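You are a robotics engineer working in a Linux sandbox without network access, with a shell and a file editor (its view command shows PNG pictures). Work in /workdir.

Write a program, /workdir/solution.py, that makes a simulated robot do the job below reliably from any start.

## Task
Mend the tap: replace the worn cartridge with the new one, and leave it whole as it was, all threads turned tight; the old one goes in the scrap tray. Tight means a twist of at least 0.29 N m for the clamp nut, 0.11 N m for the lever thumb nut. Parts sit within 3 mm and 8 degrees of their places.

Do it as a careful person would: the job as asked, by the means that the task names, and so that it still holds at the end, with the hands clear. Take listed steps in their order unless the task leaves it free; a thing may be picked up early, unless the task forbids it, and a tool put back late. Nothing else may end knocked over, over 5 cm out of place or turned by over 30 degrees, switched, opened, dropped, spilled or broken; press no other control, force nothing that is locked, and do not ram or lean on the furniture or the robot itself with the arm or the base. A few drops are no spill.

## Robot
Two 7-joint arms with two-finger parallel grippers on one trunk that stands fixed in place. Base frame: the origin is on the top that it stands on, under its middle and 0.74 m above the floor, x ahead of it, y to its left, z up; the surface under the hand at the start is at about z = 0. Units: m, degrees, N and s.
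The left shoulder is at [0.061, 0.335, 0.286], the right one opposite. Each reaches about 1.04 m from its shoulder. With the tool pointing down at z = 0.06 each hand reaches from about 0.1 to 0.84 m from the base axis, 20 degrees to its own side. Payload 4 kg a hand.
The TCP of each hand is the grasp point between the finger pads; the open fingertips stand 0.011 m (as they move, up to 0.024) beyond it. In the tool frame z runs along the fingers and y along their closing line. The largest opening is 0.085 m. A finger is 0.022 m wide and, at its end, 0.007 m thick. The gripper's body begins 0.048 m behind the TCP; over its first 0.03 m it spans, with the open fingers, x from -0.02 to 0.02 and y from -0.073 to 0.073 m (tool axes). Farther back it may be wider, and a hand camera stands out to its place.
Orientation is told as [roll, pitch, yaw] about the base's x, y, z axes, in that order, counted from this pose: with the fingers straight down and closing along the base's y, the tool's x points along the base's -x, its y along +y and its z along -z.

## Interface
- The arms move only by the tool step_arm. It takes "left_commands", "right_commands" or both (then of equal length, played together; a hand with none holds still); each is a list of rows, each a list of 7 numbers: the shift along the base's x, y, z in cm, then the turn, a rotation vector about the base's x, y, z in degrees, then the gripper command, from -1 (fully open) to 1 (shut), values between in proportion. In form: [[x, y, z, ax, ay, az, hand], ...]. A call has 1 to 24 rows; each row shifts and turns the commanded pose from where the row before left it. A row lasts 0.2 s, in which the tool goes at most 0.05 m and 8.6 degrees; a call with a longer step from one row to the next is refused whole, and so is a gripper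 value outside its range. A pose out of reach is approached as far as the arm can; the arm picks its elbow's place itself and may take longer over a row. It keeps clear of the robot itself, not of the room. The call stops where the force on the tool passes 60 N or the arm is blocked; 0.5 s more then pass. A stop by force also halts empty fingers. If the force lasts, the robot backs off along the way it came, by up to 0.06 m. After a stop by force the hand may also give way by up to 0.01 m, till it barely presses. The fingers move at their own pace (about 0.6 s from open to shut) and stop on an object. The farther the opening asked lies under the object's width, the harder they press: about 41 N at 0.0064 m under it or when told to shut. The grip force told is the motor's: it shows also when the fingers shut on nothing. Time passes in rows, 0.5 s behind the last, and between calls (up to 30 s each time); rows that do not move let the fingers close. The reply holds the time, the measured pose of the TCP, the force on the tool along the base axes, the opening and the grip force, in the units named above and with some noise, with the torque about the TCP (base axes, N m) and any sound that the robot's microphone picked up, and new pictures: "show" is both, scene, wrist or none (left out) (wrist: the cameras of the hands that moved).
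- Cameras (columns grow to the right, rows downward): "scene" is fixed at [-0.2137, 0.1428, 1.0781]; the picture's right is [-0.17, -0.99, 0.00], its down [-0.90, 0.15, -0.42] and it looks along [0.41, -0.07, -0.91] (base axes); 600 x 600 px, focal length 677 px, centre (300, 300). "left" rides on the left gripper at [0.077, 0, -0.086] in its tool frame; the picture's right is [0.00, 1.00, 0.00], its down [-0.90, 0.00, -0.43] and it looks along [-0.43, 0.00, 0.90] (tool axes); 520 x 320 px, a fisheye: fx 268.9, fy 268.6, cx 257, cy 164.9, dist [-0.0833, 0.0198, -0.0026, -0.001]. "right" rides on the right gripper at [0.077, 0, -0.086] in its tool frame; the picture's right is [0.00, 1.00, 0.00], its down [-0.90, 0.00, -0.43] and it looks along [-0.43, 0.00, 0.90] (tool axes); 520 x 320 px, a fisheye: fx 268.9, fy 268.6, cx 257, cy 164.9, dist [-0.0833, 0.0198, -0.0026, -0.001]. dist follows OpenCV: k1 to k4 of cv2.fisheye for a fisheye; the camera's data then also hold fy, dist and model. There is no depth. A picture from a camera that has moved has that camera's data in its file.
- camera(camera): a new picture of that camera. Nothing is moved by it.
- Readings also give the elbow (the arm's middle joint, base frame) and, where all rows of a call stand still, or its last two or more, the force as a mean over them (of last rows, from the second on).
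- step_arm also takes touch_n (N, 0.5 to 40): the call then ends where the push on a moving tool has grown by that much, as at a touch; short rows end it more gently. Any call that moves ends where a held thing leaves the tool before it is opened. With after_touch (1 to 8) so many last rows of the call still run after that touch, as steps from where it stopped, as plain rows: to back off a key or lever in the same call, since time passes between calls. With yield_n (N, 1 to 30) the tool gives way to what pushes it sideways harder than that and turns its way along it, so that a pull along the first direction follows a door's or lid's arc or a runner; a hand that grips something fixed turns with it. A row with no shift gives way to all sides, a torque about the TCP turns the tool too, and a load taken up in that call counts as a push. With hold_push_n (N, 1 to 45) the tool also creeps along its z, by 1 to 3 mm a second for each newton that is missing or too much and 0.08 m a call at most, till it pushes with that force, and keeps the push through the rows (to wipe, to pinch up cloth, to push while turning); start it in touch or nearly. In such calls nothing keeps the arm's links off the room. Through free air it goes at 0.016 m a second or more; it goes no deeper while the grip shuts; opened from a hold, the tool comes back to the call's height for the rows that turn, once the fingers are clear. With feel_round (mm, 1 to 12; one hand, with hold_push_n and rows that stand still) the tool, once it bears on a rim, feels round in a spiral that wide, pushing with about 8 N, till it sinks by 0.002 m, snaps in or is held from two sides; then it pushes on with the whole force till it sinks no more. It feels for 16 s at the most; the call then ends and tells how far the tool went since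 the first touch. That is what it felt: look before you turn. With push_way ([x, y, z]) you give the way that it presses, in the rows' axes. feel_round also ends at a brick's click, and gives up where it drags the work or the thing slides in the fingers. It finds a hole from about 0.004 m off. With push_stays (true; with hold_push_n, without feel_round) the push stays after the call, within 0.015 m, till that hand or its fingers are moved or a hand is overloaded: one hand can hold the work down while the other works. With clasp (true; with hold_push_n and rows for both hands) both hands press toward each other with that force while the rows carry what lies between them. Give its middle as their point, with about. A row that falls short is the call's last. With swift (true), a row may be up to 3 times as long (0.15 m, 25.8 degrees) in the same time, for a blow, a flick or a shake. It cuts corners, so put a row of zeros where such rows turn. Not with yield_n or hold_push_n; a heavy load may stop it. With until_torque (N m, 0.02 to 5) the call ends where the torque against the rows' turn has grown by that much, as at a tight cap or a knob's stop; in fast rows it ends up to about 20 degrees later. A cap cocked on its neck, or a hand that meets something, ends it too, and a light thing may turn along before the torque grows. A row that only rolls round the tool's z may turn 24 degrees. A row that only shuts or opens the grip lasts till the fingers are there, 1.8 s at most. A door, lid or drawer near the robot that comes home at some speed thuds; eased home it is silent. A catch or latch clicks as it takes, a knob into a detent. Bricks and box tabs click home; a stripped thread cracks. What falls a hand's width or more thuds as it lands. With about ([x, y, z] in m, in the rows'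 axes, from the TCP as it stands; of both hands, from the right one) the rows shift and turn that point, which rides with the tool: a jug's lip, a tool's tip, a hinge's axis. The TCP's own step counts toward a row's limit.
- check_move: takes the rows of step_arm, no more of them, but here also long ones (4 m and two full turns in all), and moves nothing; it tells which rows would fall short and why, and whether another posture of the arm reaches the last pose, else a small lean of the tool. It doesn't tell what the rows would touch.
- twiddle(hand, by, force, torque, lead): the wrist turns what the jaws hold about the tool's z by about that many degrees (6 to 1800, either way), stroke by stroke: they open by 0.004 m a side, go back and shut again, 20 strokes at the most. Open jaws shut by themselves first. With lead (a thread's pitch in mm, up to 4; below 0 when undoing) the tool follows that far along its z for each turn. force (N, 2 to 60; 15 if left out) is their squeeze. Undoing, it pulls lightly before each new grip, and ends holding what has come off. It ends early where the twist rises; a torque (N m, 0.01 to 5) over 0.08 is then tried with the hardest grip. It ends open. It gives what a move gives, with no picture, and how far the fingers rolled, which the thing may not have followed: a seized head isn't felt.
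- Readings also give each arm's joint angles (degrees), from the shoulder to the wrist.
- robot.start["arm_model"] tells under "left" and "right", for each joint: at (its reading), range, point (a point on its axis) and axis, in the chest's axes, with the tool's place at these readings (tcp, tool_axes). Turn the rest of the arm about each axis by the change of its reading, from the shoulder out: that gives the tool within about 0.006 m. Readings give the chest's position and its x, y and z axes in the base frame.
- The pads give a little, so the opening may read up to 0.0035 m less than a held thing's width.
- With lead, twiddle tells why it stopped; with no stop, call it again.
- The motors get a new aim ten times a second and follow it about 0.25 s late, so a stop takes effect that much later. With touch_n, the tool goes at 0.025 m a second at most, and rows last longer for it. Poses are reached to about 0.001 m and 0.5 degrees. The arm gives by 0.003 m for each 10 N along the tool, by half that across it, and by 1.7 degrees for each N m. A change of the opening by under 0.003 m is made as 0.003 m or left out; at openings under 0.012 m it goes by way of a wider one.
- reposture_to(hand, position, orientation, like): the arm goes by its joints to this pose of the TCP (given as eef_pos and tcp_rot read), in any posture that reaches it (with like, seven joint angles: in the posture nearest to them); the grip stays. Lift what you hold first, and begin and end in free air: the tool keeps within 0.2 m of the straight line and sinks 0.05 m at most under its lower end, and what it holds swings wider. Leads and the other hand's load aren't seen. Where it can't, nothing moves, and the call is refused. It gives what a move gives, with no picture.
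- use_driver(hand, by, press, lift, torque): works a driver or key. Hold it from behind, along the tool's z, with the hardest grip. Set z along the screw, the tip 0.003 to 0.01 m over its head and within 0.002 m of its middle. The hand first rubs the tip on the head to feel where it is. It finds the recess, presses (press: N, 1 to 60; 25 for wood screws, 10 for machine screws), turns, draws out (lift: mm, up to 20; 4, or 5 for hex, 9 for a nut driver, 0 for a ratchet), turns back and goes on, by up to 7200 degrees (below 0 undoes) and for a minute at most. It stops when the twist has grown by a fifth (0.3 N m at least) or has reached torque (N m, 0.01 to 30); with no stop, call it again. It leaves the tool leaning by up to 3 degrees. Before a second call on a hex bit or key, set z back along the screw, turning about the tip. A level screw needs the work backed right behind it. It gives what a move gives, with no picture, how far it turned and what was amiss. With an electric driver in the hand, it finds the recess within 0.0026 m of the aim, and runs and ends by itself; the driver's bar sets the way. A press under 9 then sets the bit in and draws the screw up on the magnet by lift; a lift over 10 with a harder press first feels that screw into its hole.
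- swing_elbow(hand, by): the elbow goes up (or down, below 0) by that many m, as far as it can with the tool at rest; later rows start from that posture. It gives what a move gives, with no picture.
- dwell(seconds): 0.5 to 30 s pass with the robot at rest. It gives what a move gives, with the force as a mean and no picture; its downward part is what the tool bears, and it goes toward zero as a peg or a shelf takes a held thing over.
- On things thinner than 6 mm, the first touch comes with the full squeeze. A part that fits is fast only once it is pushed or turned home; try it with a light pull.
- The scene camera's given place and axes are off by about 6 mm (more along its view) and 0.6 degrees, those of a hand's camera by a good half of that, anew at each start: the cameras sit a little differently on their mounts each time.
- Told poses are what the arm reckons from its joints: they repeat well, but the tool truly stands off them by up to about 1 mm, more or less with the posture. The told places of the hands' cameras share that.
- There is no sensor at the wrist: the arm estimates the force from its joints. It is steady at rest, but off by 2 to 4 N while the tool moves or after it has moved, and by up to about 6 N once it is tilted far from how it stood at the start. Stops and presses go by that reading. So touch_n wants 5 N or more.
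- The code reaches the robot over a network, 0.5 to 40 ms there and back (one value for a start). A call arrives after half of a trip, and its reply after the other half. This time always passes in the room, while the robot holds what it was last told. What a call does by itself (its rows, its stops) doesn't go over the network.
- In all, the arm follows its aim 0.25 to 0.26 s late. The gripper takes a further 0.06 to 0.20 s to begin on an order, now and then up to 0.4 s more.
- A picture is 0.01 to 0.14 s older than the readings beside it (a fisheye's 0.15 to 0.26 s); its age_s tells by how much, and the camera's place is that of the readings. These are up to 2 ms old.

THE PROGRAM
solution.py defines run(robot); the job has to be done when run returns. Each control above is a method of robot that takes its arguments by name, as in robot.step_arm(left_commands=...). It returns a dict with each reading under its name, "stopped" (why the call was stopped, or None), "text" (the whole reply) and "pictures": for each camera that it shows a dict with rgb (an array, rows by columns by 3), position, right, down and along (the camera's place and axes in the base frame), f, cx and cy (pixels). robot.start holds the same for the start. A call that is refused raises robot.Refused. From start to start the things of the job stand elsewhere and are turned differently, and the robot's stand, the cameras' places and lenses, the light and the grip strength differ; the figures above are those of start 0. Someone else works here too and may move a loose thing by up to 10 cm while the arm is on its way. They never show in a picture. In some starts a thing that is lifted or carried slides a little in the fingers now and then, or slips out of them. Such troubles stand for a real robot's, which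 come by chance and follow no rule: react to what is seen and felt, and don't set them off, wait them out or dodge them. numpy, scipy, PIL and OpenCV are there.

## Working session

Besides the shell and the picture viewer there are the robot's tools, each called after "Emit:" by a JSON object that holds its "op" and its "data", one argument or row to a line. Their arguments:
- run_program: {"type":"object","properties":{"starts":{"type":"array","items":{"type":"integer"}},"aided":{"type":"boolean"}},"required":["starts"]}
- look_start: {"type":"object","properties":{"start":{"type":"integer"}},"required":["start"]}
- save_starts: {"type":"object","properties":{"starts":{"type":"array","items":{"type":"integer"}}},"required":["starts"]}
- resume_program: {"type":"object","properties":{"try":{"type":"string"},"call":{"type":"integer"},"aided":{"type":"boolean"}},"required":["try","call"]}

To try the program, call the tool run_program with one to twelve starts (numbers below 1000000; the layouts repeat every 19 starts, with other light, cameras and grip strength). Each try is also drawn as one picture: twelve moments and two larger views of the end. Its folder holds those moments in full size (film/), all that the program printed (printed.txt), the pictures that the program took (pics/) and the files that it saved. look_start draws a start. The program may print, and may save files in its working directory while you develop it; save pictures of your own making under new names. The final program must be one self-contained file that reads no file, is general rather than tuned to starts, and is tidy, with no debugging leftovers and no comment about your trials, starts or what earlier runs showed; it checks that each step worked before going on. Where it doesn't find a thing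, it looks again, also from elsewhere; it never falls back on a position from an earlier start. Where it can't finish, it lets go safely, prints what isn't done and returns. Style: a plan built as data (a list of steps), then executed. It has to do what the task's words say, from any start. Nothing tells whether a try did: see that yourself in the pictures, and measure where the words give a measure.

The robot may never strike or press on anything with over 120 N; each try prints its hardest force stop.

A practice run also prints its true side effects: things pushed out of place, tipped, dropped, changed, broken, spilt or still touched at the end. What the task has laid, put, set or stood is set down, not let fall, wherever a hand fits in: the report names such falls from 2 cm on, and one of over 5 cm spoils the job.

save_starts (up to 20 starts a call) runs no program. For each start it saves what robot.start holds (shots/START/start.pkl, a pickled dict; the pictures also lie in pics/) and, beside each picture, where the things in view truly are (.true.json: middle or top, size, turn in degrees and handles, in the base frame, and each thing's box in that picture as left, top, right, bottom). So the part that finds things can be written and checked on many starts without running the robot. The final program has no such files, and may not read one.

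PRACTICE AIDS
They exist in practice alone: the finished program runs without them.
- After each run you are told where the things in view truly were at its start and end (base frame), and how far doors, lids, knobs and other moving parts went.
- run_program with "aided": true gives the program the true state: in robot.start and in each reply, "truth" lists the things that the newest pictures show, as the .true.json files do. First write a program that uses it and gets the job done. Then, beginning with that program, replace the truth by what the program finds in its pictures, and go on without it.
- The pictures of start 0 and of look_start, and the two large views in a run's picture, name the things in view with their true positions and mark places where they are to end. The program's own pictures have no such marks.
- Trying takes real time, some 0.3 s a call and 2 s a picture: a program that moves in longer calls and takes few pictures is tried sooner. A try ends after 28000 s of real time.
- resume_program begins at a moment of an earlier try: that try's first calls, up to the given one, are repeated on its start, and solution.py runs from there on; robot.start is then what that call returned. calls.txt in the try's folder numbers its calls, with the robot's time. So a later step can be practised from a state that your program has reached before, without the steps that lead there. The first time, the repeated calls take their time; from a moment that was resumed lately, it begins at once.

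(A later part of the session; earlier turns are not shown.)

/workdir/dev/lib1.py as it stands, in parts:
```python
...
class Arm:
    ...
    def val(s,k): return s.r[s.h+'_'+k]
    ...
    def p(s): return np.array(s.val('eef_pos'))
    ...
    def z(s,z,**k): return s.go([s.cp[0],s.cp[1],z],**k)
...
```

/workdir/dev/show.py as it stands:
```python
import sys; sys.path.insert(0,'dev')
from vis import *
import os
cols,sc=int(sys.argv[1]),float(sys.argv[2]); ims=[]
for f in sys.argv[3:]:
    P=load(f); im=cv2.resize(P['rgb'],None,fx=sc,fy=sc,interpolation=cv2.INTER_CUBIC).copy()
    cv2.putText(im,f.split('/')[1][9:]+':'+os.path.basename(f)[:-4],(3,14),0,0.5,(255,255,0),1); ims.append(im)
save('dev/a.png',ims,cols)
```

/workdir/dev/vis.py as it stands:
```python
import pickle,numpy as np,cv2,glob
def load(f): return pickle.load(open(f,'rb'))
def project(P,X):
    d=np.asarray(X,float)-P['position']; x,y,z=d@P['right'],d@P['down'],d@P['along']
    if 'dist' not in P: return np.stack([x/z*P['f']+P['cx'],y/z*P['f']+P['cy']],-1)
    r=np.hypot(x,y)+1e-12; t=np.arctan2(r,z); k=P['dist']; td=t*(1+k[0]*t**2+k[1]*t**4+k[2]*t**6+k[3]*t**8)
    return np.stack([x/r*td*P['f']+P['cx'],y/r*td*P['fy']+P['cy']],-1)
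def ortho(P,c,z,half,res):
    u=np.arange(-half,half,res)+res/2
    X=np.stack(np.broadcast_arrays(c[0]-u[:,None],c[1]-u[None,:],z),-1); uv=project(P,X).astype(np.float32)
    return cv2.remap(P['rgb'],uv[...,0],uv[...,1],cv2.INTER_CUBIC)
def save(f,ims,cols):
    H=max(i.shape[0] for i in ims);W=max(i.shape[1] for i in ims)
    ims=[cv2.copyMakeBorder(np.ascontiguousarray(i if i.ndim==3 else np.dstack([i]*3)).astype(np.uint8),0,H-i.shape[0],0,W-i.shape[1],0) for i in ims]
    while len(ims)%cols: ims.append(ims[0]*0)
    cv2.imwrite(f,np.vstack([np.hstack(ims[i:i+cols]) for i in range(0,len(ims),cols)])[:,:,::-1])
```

```bash
cd /workdir; grep -A7 "## dome" runs/025_start14/log.txt | cut -c1-200; grep -A18 "## fit thumb" runs/025_start14/log.txt | tail -8 | cut -c1-200; awk '$2>150 && $2<162 || $2>512 && $2<523' runs/025_start14/calls.txt | tr '\n' ';'; awk '$2>297 && $2<305' runs/025_start7/calls.txt | tr '\n' ';'; for s in 1 2 3 4 5 6 7 8 11 12 13 14; do echo $s $(grep -h "INHAND dome lifted" runs/025_start$s/log.txt | cut -c20-45) $(grep -h "INHAND cap lifted" runs/025_start$s/log.txt | cut -c20-45) $(grep -m1 "^pull" runs/025_start$s/log.txt | grep -o " g[0-9]* ") $(grep -h "snap" runs/025_start$s/log.txt | cut -c1-5); done
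```

```text
## dome
go t154 p 325.9 180.7 280.3 r 0.3 -0.1 -89.9 F -1.3 -0.9 2.3 T -0.05 o 74.9 g0 |q 40 50 -61 55 42 94 4 e 0.31 -0.13 0.56 
go t155 p 324.2 180.2 174.5 r -0.1 0.2 -90.0 F -2.9 0.1 2.4 T -0.04 o 74.9 g0 |q 37 55 -60 68 46 80 -1 e 0.34 -0.13 0.53 
go t156 p 323.4 179.6 143.4 r -0.1 0.2 -90.0 F -0.2 0.0 0.4 T -0.03 o 74.9 g0 |q 37 56 -58 71 47 76 -3 e 0.34 -0.13 0.52 
grip t157 p 324.8 180.0 144.7 r -0.1 0.2 -90.1 F -0.8 -0.5 2.6 T -0.09 o 55.0 g44 |q 37 56 -58 71 46 76 -2 e 0.34 -0.13 0.52 
pull t159 p 324.2 180.1 163.9 r -0.1 0.2 -90.1 F 0.2 -1.5 -0.1 T -0.09 o 55.0 g44 |q 37 56 -60 69 46 79 -2 e 0.34 -0.13 0.53 ['heard: pop']
up t161 p 324.1 179.7 236.4 r -0.1 0.2 -90.1 F -1.1 -0.6 0.1 T -0.09 o 55.0 g44 |q 38 51 -60 62 43 88 2 e 0.32 -0.14 0.55 
  INHAND dome lifted [ 0.2 -0.1 22.4] yaw 0 tilt 1 open 0.055
go t494 p 324.4 178.9 215.6 r -0.1 0.3 -90.0 F -1.5 -2.3 2.1 T -0.04 o 19.9 g44 |q 48 43 -30 65 21 77 14 e 0.26 -0.12 0.59 
insert t494 p 324.6 178.9 214.3 r -0.1 0.2 -90.0 F -1.5 -1.3 2.3 T -0.08 o 19.9 g44 |q 48 43 -30 65 21 77 14 e 0.26 -0.12 0.59 
insert t497 p 324.6 179.2 201.7 r 0.0 0.3 -90.0 F -1.9 -0.4 7.1 T 0.02 o 19.9 g44 |q 48 44 -30 66 21 75 14 e 0.26 -0.12 0.59 
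start t499 p 323.9 180.3 201.2 r -0.3 -0.2 -179.7 F -1.7 -0.7 9.5 T 0.08 o 19.9 g44 |q 82 44 40 68 -28 77 -44 e 0.11 -0.04 0.58 
grip t500 p 323.8 180.2 201.1 r -0.3 -0.2 -179.7 F -0.1 -0.2 2.0 T 0.08 o 31.6 g0 |q 82 44 40 68 -28 77 -44 e 0.11 -0.04 0.58 
back t502 p 324.8 179.3 196.1 r 0.0 0.2 -75.1 F -2.0 -0.1 3.0 T -0.07 o 31.6 g0 |q 42 48 -46 66 33 78 21 e 0.30 -0.13 0.57 
go t502 p 324.0 179.8 201.5 r 0.0 0.3 -75.1 F -1.3 -1.0 1.6 T -0.07 o 31.6 g0 |q 42 48 -46 66 33 78 21 e 0.30 -0.13 0.57 
grip t503 p 324.5 180.2 201.6 r 0.4 -0.1 -75.1 F 0.3 1.3 0.8 T -0.13 o 19.1 g44 |q 42 48 -46 66 33 78 21 e 0.29 -0.13 0.57 
116 151.0 s step_arm;117 153.9 s step_arm;118 155.0 s step_arm;119 155.0 s camera;120 155.7 s step_arm;121 157.4 s step_arm;122 158.9 s step_arm;123 160.6 s step_arm;124 160.6 s camera;390 512.5 s step_arm;391 513.9 s step_arm;392 517.0 s step_arm;393 517.9 s step_arm;394 520.9 s step_arm;395 521.6 s step_arm;396 522.5 s step_arm;214 298.0 s step_arm;215 299.3 s step_arm;216 299.3 s camera;217 300.1 s step_arm;218 301.5 s step_arm;219 303.8 s step_arm;220 304.9 s step_arm;221 304.9 s camera;1 d [ 0.3 -0.7 13. ] yaw 0 t [-0.3 0.2 17.3] yaw 0 ti g48 press press
2 d [-0. -0.8 13.8] yaw 0 t [ 0.2 -0.8 17.6] yaw 0 ti g39 press press
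3 d [-0. 0.4 13.2] yaw 0 t [ 0.9 0.1 16.8] yaw 0 ti g49 press press
4 d [-0.2 0. 13. ] yaw 0 t [ 0. 0.1 17.1] yaw 0 ti g44 press press
5 d [-0.2 0.8 14.9] yaw 0 t [ 0. 0.4 16.6] yaw 0 ti g47 press press
6 d [ 0. -0.2 14.1] yaw 0 t [ 0.1 0.3 17.5] yaw 0 ti g49 press press
7 d [-0.1 0.2 14.2] yaw 0 t [ 1. 0.1 16.2] yaw 0 ti g43
8 d [ 0.3 0.6 13.8] yaw 0 t [ 0.4 0.2 17.6] yaw 0 ti g38 press press
11 d [-0. -0.6 12.1] yaw 0 t [-0.4 0.2 16.9] yaw 0 ti g44 press press
12 d [-0.5 -0.3 13.3] yaw 0 t [ 0.6 0.1 17. ] yaw 0 ti g46 press press
13 d [-0.8 0.5 13.2] yaw 0 t [ 0.4 0.6 16.6] yaw 0 ti g42 press press
14 d [ 0.2 -0.1 22.4] yaw 0 t [ 1.2 0.5 17. ] yaw 0 ti g44 press press
```

```bash
cd /workdir; cat dev/lib1.py > solution.py; cat >> solution.py <<'E'
def run(robot):
    a=Arm(robot,'right'); X,Y=0.325,0.18; a.g=1
    a.log=lambda t='':None
    def rep(t,n='dome'):
        P=a.robot.camera(camera='right'); th=[x for x in P['truth'] if n in x['name']][0]
        print(t,round(a.p[2]*1000,1),a.F,a.val('opening'),a.val('grasp_force'),th['foot_top_z'],[l[:60] for l in a.r['text'].split('\n') if 'heard' in l or 'stopped' in l])
    for i in range(14):
        a.z(a.cp[2]+0.0015); rep(i)
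E
```

```text
(no output)
```

Emit:
{"op": "resume_program", "data": {
  "try": "runs/025_start14",
  "call": 121,
  "aided": true
}}

```text
start 14: the program ran to its end; ended at 168 s after 28 calls; force stops 0; side effects: wr tap dome is still touched; picture: runs/026_start14/film.png
truly, at the start (base frame, m): new cartridge middle [0.244, -0.057, 0.044], turned -70.0 degrees; tap lever middle [0.295, 0.18, 0.163], turned -90.0 degrees; tap dome middle [0.325, 0.18, 0.131], turned -90.0 degrees; lever cap middle [0.325, 0.18, 0.181], turned -90.0 degrees; scrap tray top [0.435, -0.159, 0.004], turned -108.0 degrees; leaflet middle [0.587, 0.263, 0.133], turned -93.0 degrees; scrap tray middle [0.435, -0.159, 0.018], turned -108.0 degrees
truly, at the end (base frame, m): new cartridge middle [0.244, -0.057, 0.044], turned -70.0 degrees; tap lever middle [0.54, -0.06, 0.009], turned -91.0 degrees; clamp nut middle [0.325, 0.18, 0.127], turned -90.0 degrees; tap dome middle [0.324, 0.18, 0.152], turned -90.0 degrees; lever thumb nut middle [0.191, 0.049, 0.006], turned -31.0 degrees; lever cap middle [0.33, 0.031, 0.009], turned -90.0 degrees; worn cartridge middle [0.325, 0.18, 0.139], turned -90.0 degrees; scrap tray top [0.435, -0.159, 0.004], turned -108.0 degrees; leaflet middle [0.587, 0.263, 0.133], turned -93.0 degrees; scrap tray middle [0.435, -0.159, 0.018], turned -108.0 degrees
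0 144.7 [-0.6  0.6 -1.5] 0.055 44.1 [0.112, 0.151] []
1 144.7 [-0.6  0.8 -4.8] 0.055 43.5 [0.112, 0.151] []
2 144.8 [ -0.4   1.6 -10.2] 0.055 43.7 [0.112, 0.151] []
3 144.8 [ -0.6   1.6 -13.8] 0.055 43.7 [0.112, 0.151] []
4 144.8 [ -0.2   2.2 -17.3] 0.055 43.8 [0.112, 0.151] []
5 144.8 [  0.    2.8 -19.1] 0.055 43.4 [0.112, 0.151] []
6 159.7 [-0.4 -1.9  0.2] 0.055 43.9 [0.127, 0.166] ['heard: pop']
7 156.2 [-0.4  0.6  0.5] 0.055 44.2 [0.124, 0.162] []
8 157.2 [-0.4  0.1  0.3] 0.055 44.2 [0.125, 0.163] []
9 158.9 [-1.2  0.7  0.2] 0.055 43.7 [0.127, 0.165] []
10 159.9 [-1.3  0.5 -0.6] 0.055 43.7 [0.128, 0.166] []
11 161.8 [-1.2 -0.2 -1.1] 0.055 43.7 [0.13, 0.168] []
12 163.0 [-1.  -0.2 -1.5] 0.055 44.0 [0.131, 0.169] []
13 164.9 [-0.8 -0.1 -1.2] 0.055 43.6 [0.132, 0.171] []
```

```bash
cd /workdir; python dev/show.py 4 0.85 runs/025_start*/003_survey2.pkl runs/025_start{1,2,3,4}/001_survey1.pkl; cp dev/a.png dev/b.png; python dev/show.py 4 0.85 $(ls runs/025_start{1,5,8,12}/*near_{cap,lever,dome,new}.pkl) $(ls runs/025_start{1,5,8,12}/*pick_lever.pkl)
```

```text
(no output)
```

View /workdir/dev/b.png

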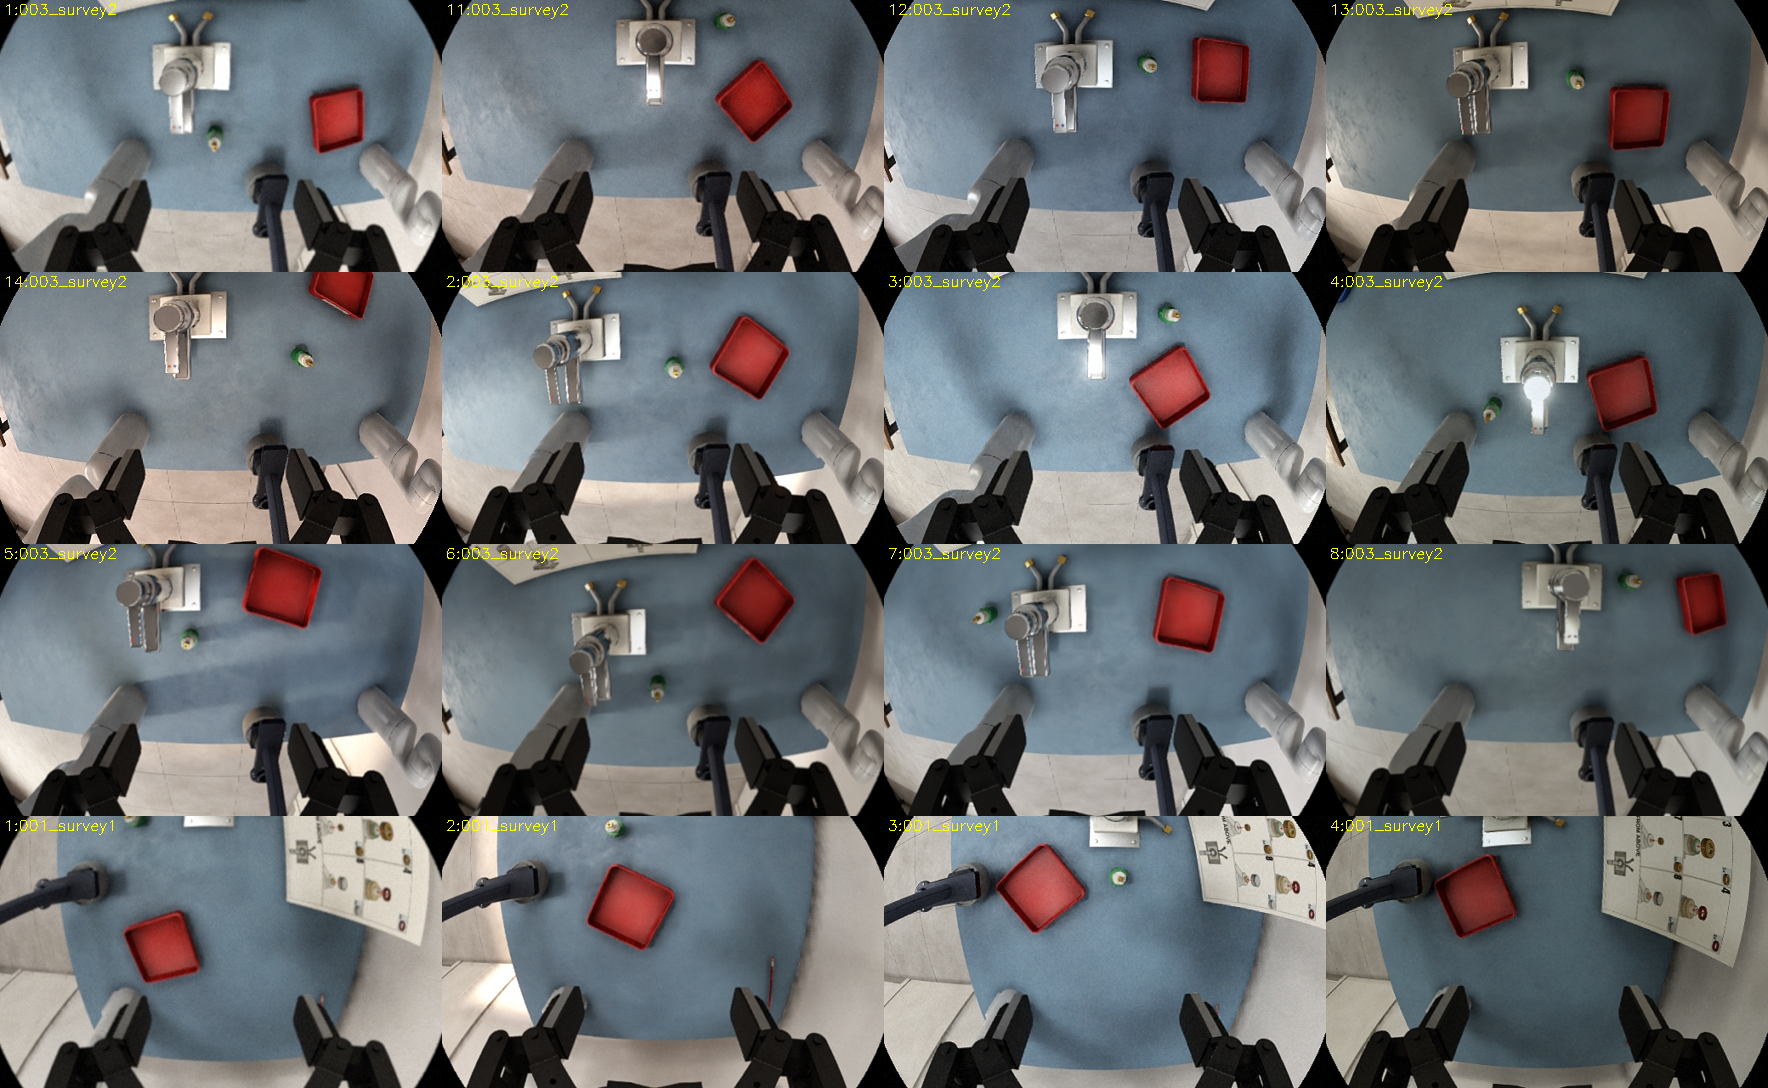

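View /workdir/dev/a.png

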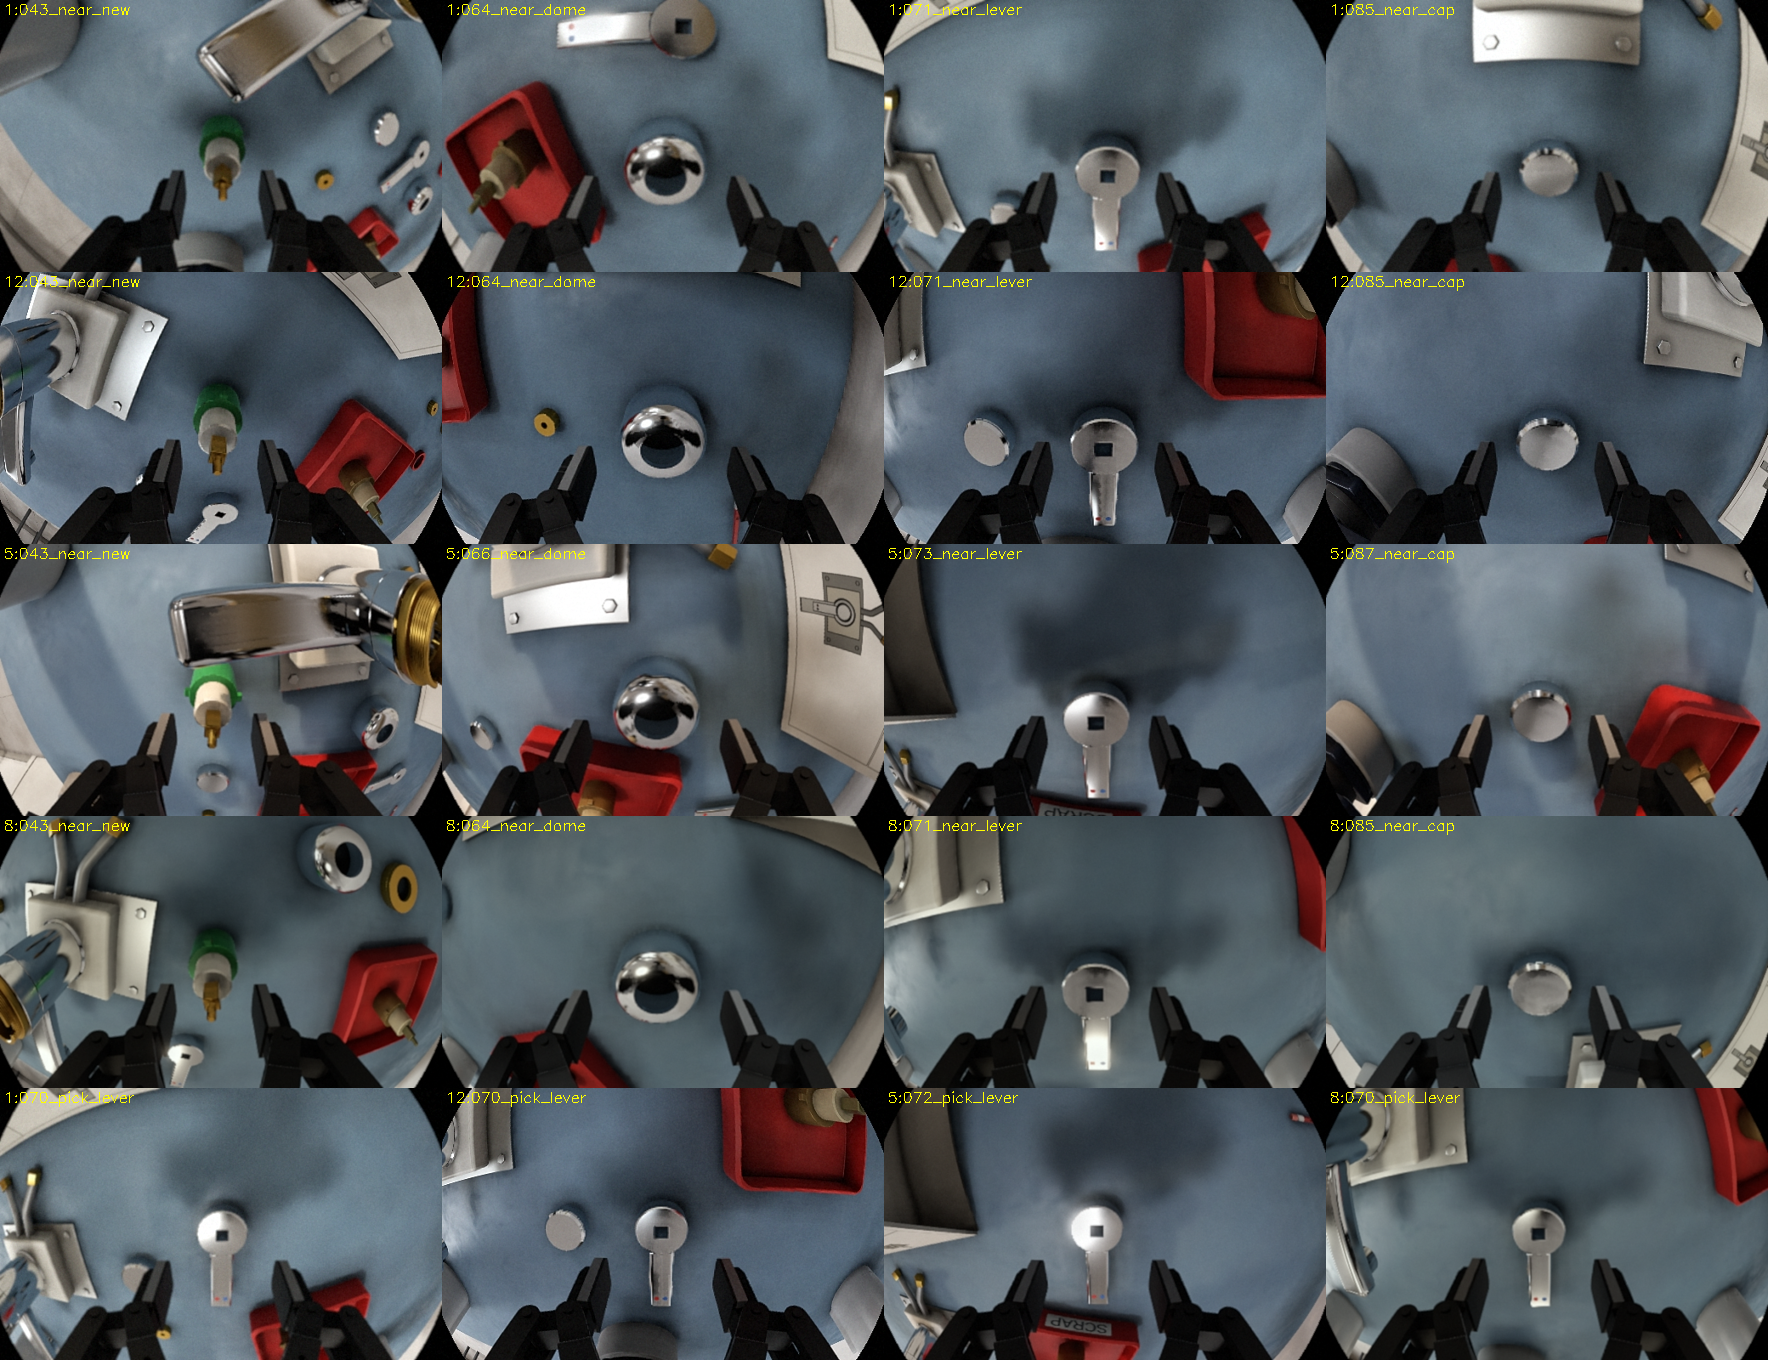

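```bash
cd /workdir; ls; ls dev; ls runs | tail -30; cat dev/lib1.py
```

```text
dev
pics
runs
shots
solution.py
start0
a.png
aided1.py
b.png
hand.py
lay.py
lib0.py
lib1.py
m0.png
m12.png
m18.png
m6.png
mo.py
mont.py
reach.py
show.py
sum.sh
tri.py
vis.py
011_start10
012_start10
013_start10
014_start10
015_start10
016_start10
018_start10
019_start10
020_start10
021_start10
022_start10
023_start0
023_start9
024_start0
024_start1
024_start4
024_start9
025_start1
025_start11
025_start12
025_start13
025_start14
025_start2
025_start3
025_start4
025_start5
025_start6
025_start7
025_start8
026_start14
import numpy as np, cv2, pickle, time
from scipy.spatial.transform import Rotation as Rot
R0=np.diag([-1.,1.,-1.])
def rpy(r,p,y): return Rot.from_euler('xyz',[r,p,y],degrees=True).as_matrix()@R0
def g_of(w): return float(np.clip(1-2*w/0.085,-1,1))
def wrap(a,per=360): return (a+per/2)%per-per/2
def tip(w):
    y=0.037-(0.085-w)/2
    return 0.011+np.sqrt(0.0571**2-y*y)-0.0435
class Arm:
    def __init__(s,robot,hand):
        s.robot=robot; s.h=hand; s.r=robot.start; s.sign=1 if hand=='right' else -1
        s.sh=np.array([0.06,-0.33*s.sign]); s.sync()
        s.g=1. if s.r[hand+'_grasp_force']>5 else g_of(s.r[hand+'_opening']); s.quiet=False
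    def sync(s):
        s.cp=s.p.copy(); s.cR=s.R.copy(); s.yaw=s.r[s.h+'_tcp_rot'][2]
    def val(s,k): return s.r[s.h+'_'+k]
    @property
    def p(s): return np.array(s.val('eef_pos'))
    @property
    def R(s): return rpy(*s.val('tcp_rot'))
    @property
    def F(s): return np.array(s.val('contact_force'))
    @property
    def q7(s): return s.val('joint angles')[6]
    def bearing(s,p): return np.degrees(np.arctan2(p[1]-s.sh[1],p[0]-s.sh[0]))
    def yaw_for(s,p,q7): return s.yaw+s.bearing(p)-s.bearing(s.cp)+s.sign*(q7-s.q7)
    def easy(s,p,yaw,per=360,q7=0):
        m=s.yaw_for(p,q7); return m+wrap(yaw-m,per)
    def log(s,tag=''):
        r=s.r;h=s.h
        f=lambda k,m=1,d=1:' '.join(f'{v*m:.{d}f}' for v in np.atleast_1d(r[h+'_'+k]))
        print(f"{tag} t{r['t']:.0f} p {f('eef_pos',1000)} r {f('tcp_rot')} F {f('contact_force')} T {f('ft_torque',1,2)} o {f('opening',1000)} g{f('grasp_force',1,0)} |q {f('joint angles',1,0)}")
        extra=[l for l in r['text'].split('\n') if not l.startswith(("left_","right_","t:","chest","left joints","right joints","stops so far","hardest"))]
        if extra: print('   ',[e[:160] for e in extra])
    def rows(s,rows,tag='',**k):
        s.r=s.robot.step_arm(**{s.h+'_commands':[[float(v) for v in r] for r in rows]},**k)
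        s.g=rows[-1][6]; s.log(tag)
        if s.r['stopped'] or 'out of reach' in s.r['text'] or 'hold_push_n' in k: s.sync(); return False
        for r in rows:
            s.cp=s.cp+np.array(r[:3])/100; s.cR=Rot.from_rotvec(r[3:6],degrees=True).as_matrix()@s.cR; s.yaw+=r[5]
        return True
    def go(s,p=None,yaw=None,g=None,v=0.04,w=8,tag='go',lean=0,**k):
        p=s.cp if p is None else np.array(p,float); yaw=s.yaw if yaw is None else yaw; g=s.g if g is None else g
        d=p-s.cp; dy=yaw-s.yaw
        if np.linalg.norm(d)<1e-6 and w==8: w=20
        R=rpy(0,lean,yaw); fix=Rot.from_matrix(s.cR.T@Rot.from_euler('z',-dy,degrees=True).as_matrix()@R).as_rotvec(degrees=True)
        n=max(1,int(np.ceil(max(np.linalg.norm(d)/v,np.hypot(dy,np.linalg.norm(fix))/w))))
        Rs=[Rot.from_euler('z',dy*i/n,degrees=True).as_matrix()@s.cR@Rot.from_rotvec(fix*i/n,degrees=True).as_matrix() for i in range(n+1)]
        rows=[list(d*100/n)+list(Rot.from_matrix(Rs[i+1]@Rs[i].T).as_rotvec(degrees=True))+[g] for i in range(n)]
        for i in range(0,n,24):
            if not s.rows(rows[i:i+24],tag,**k): return False
        s.yaw=yaw; return True
    def z(s,z,**k): return s.go([s.cp[0],s.cp[1],z],**k)
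    def grip(s,g,tag='grip'): return s.rows([[0,0,0,0,0,0,g]],tag)
    def pic(s,name,cam=None):
        cam=cam or s.h
        r=s.robot.camera(camera=cam); P=dict(r['pictures'][cam]); P['tcp']=s.p; P['R']=s.R; P['truth']=r.get('truth'); P['opening']=s.val('opening')
        pickle.dump(P,open(f'{name}.pkl','wb')); cv2.imwrite(f'{name}.png',P['rgb'][:,:,::-1]); return P
    def call(s,name,**k):
        s.r=getattr(s.robot,name)(**k); s.log(name); s.sync(); return s.r
def only(P,*names):
    o=None
    for t in P['truth'] or []:
        if any(n in t['name'] for n in names) and 'centre' in t: print('   TRUTH',t['name'],t['centre'],'yaw',t['yaw'],'tilt',t['tilt'],t['foot_top_z']); o=t
    return o
# name: width, foot z on tap, height, tip height above foot
PARTS={'cap':(0.037,0.173,0.017,0.002),'thumb':(0.02,0.172,0.011,0.0015),'tap lever':(0.04,0.154,0.018,0.003),'dome':(0.055,0.112,0.039,0.012),
       'ring':(0.034,0.135,0.010,0.0015),'clamp':(0.05,0.119,0.016,0.003),'worn':(0.024,0.095,0.089,0.042),'new':(0.024,0.095,0.089,0.042)}
def hold_z(n): w,f,h,t=PARTS[n]; return t+tip(w)
def fetch(a,n,xy,yaw,centre=True):
    w=PARTS[n][0]; op=g_of(min(0.085,w+0.02))
    a.z(0.25); a.go((*xy,0.25),yaw+(90 if centre else 0),g=op); a.z(hold_z(n))
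    if centre:
        a.grip(1); a.grip(op); a.go(yaw=yaw)
    a.grip(1); p=a.p; a.z(0.25); return p
```

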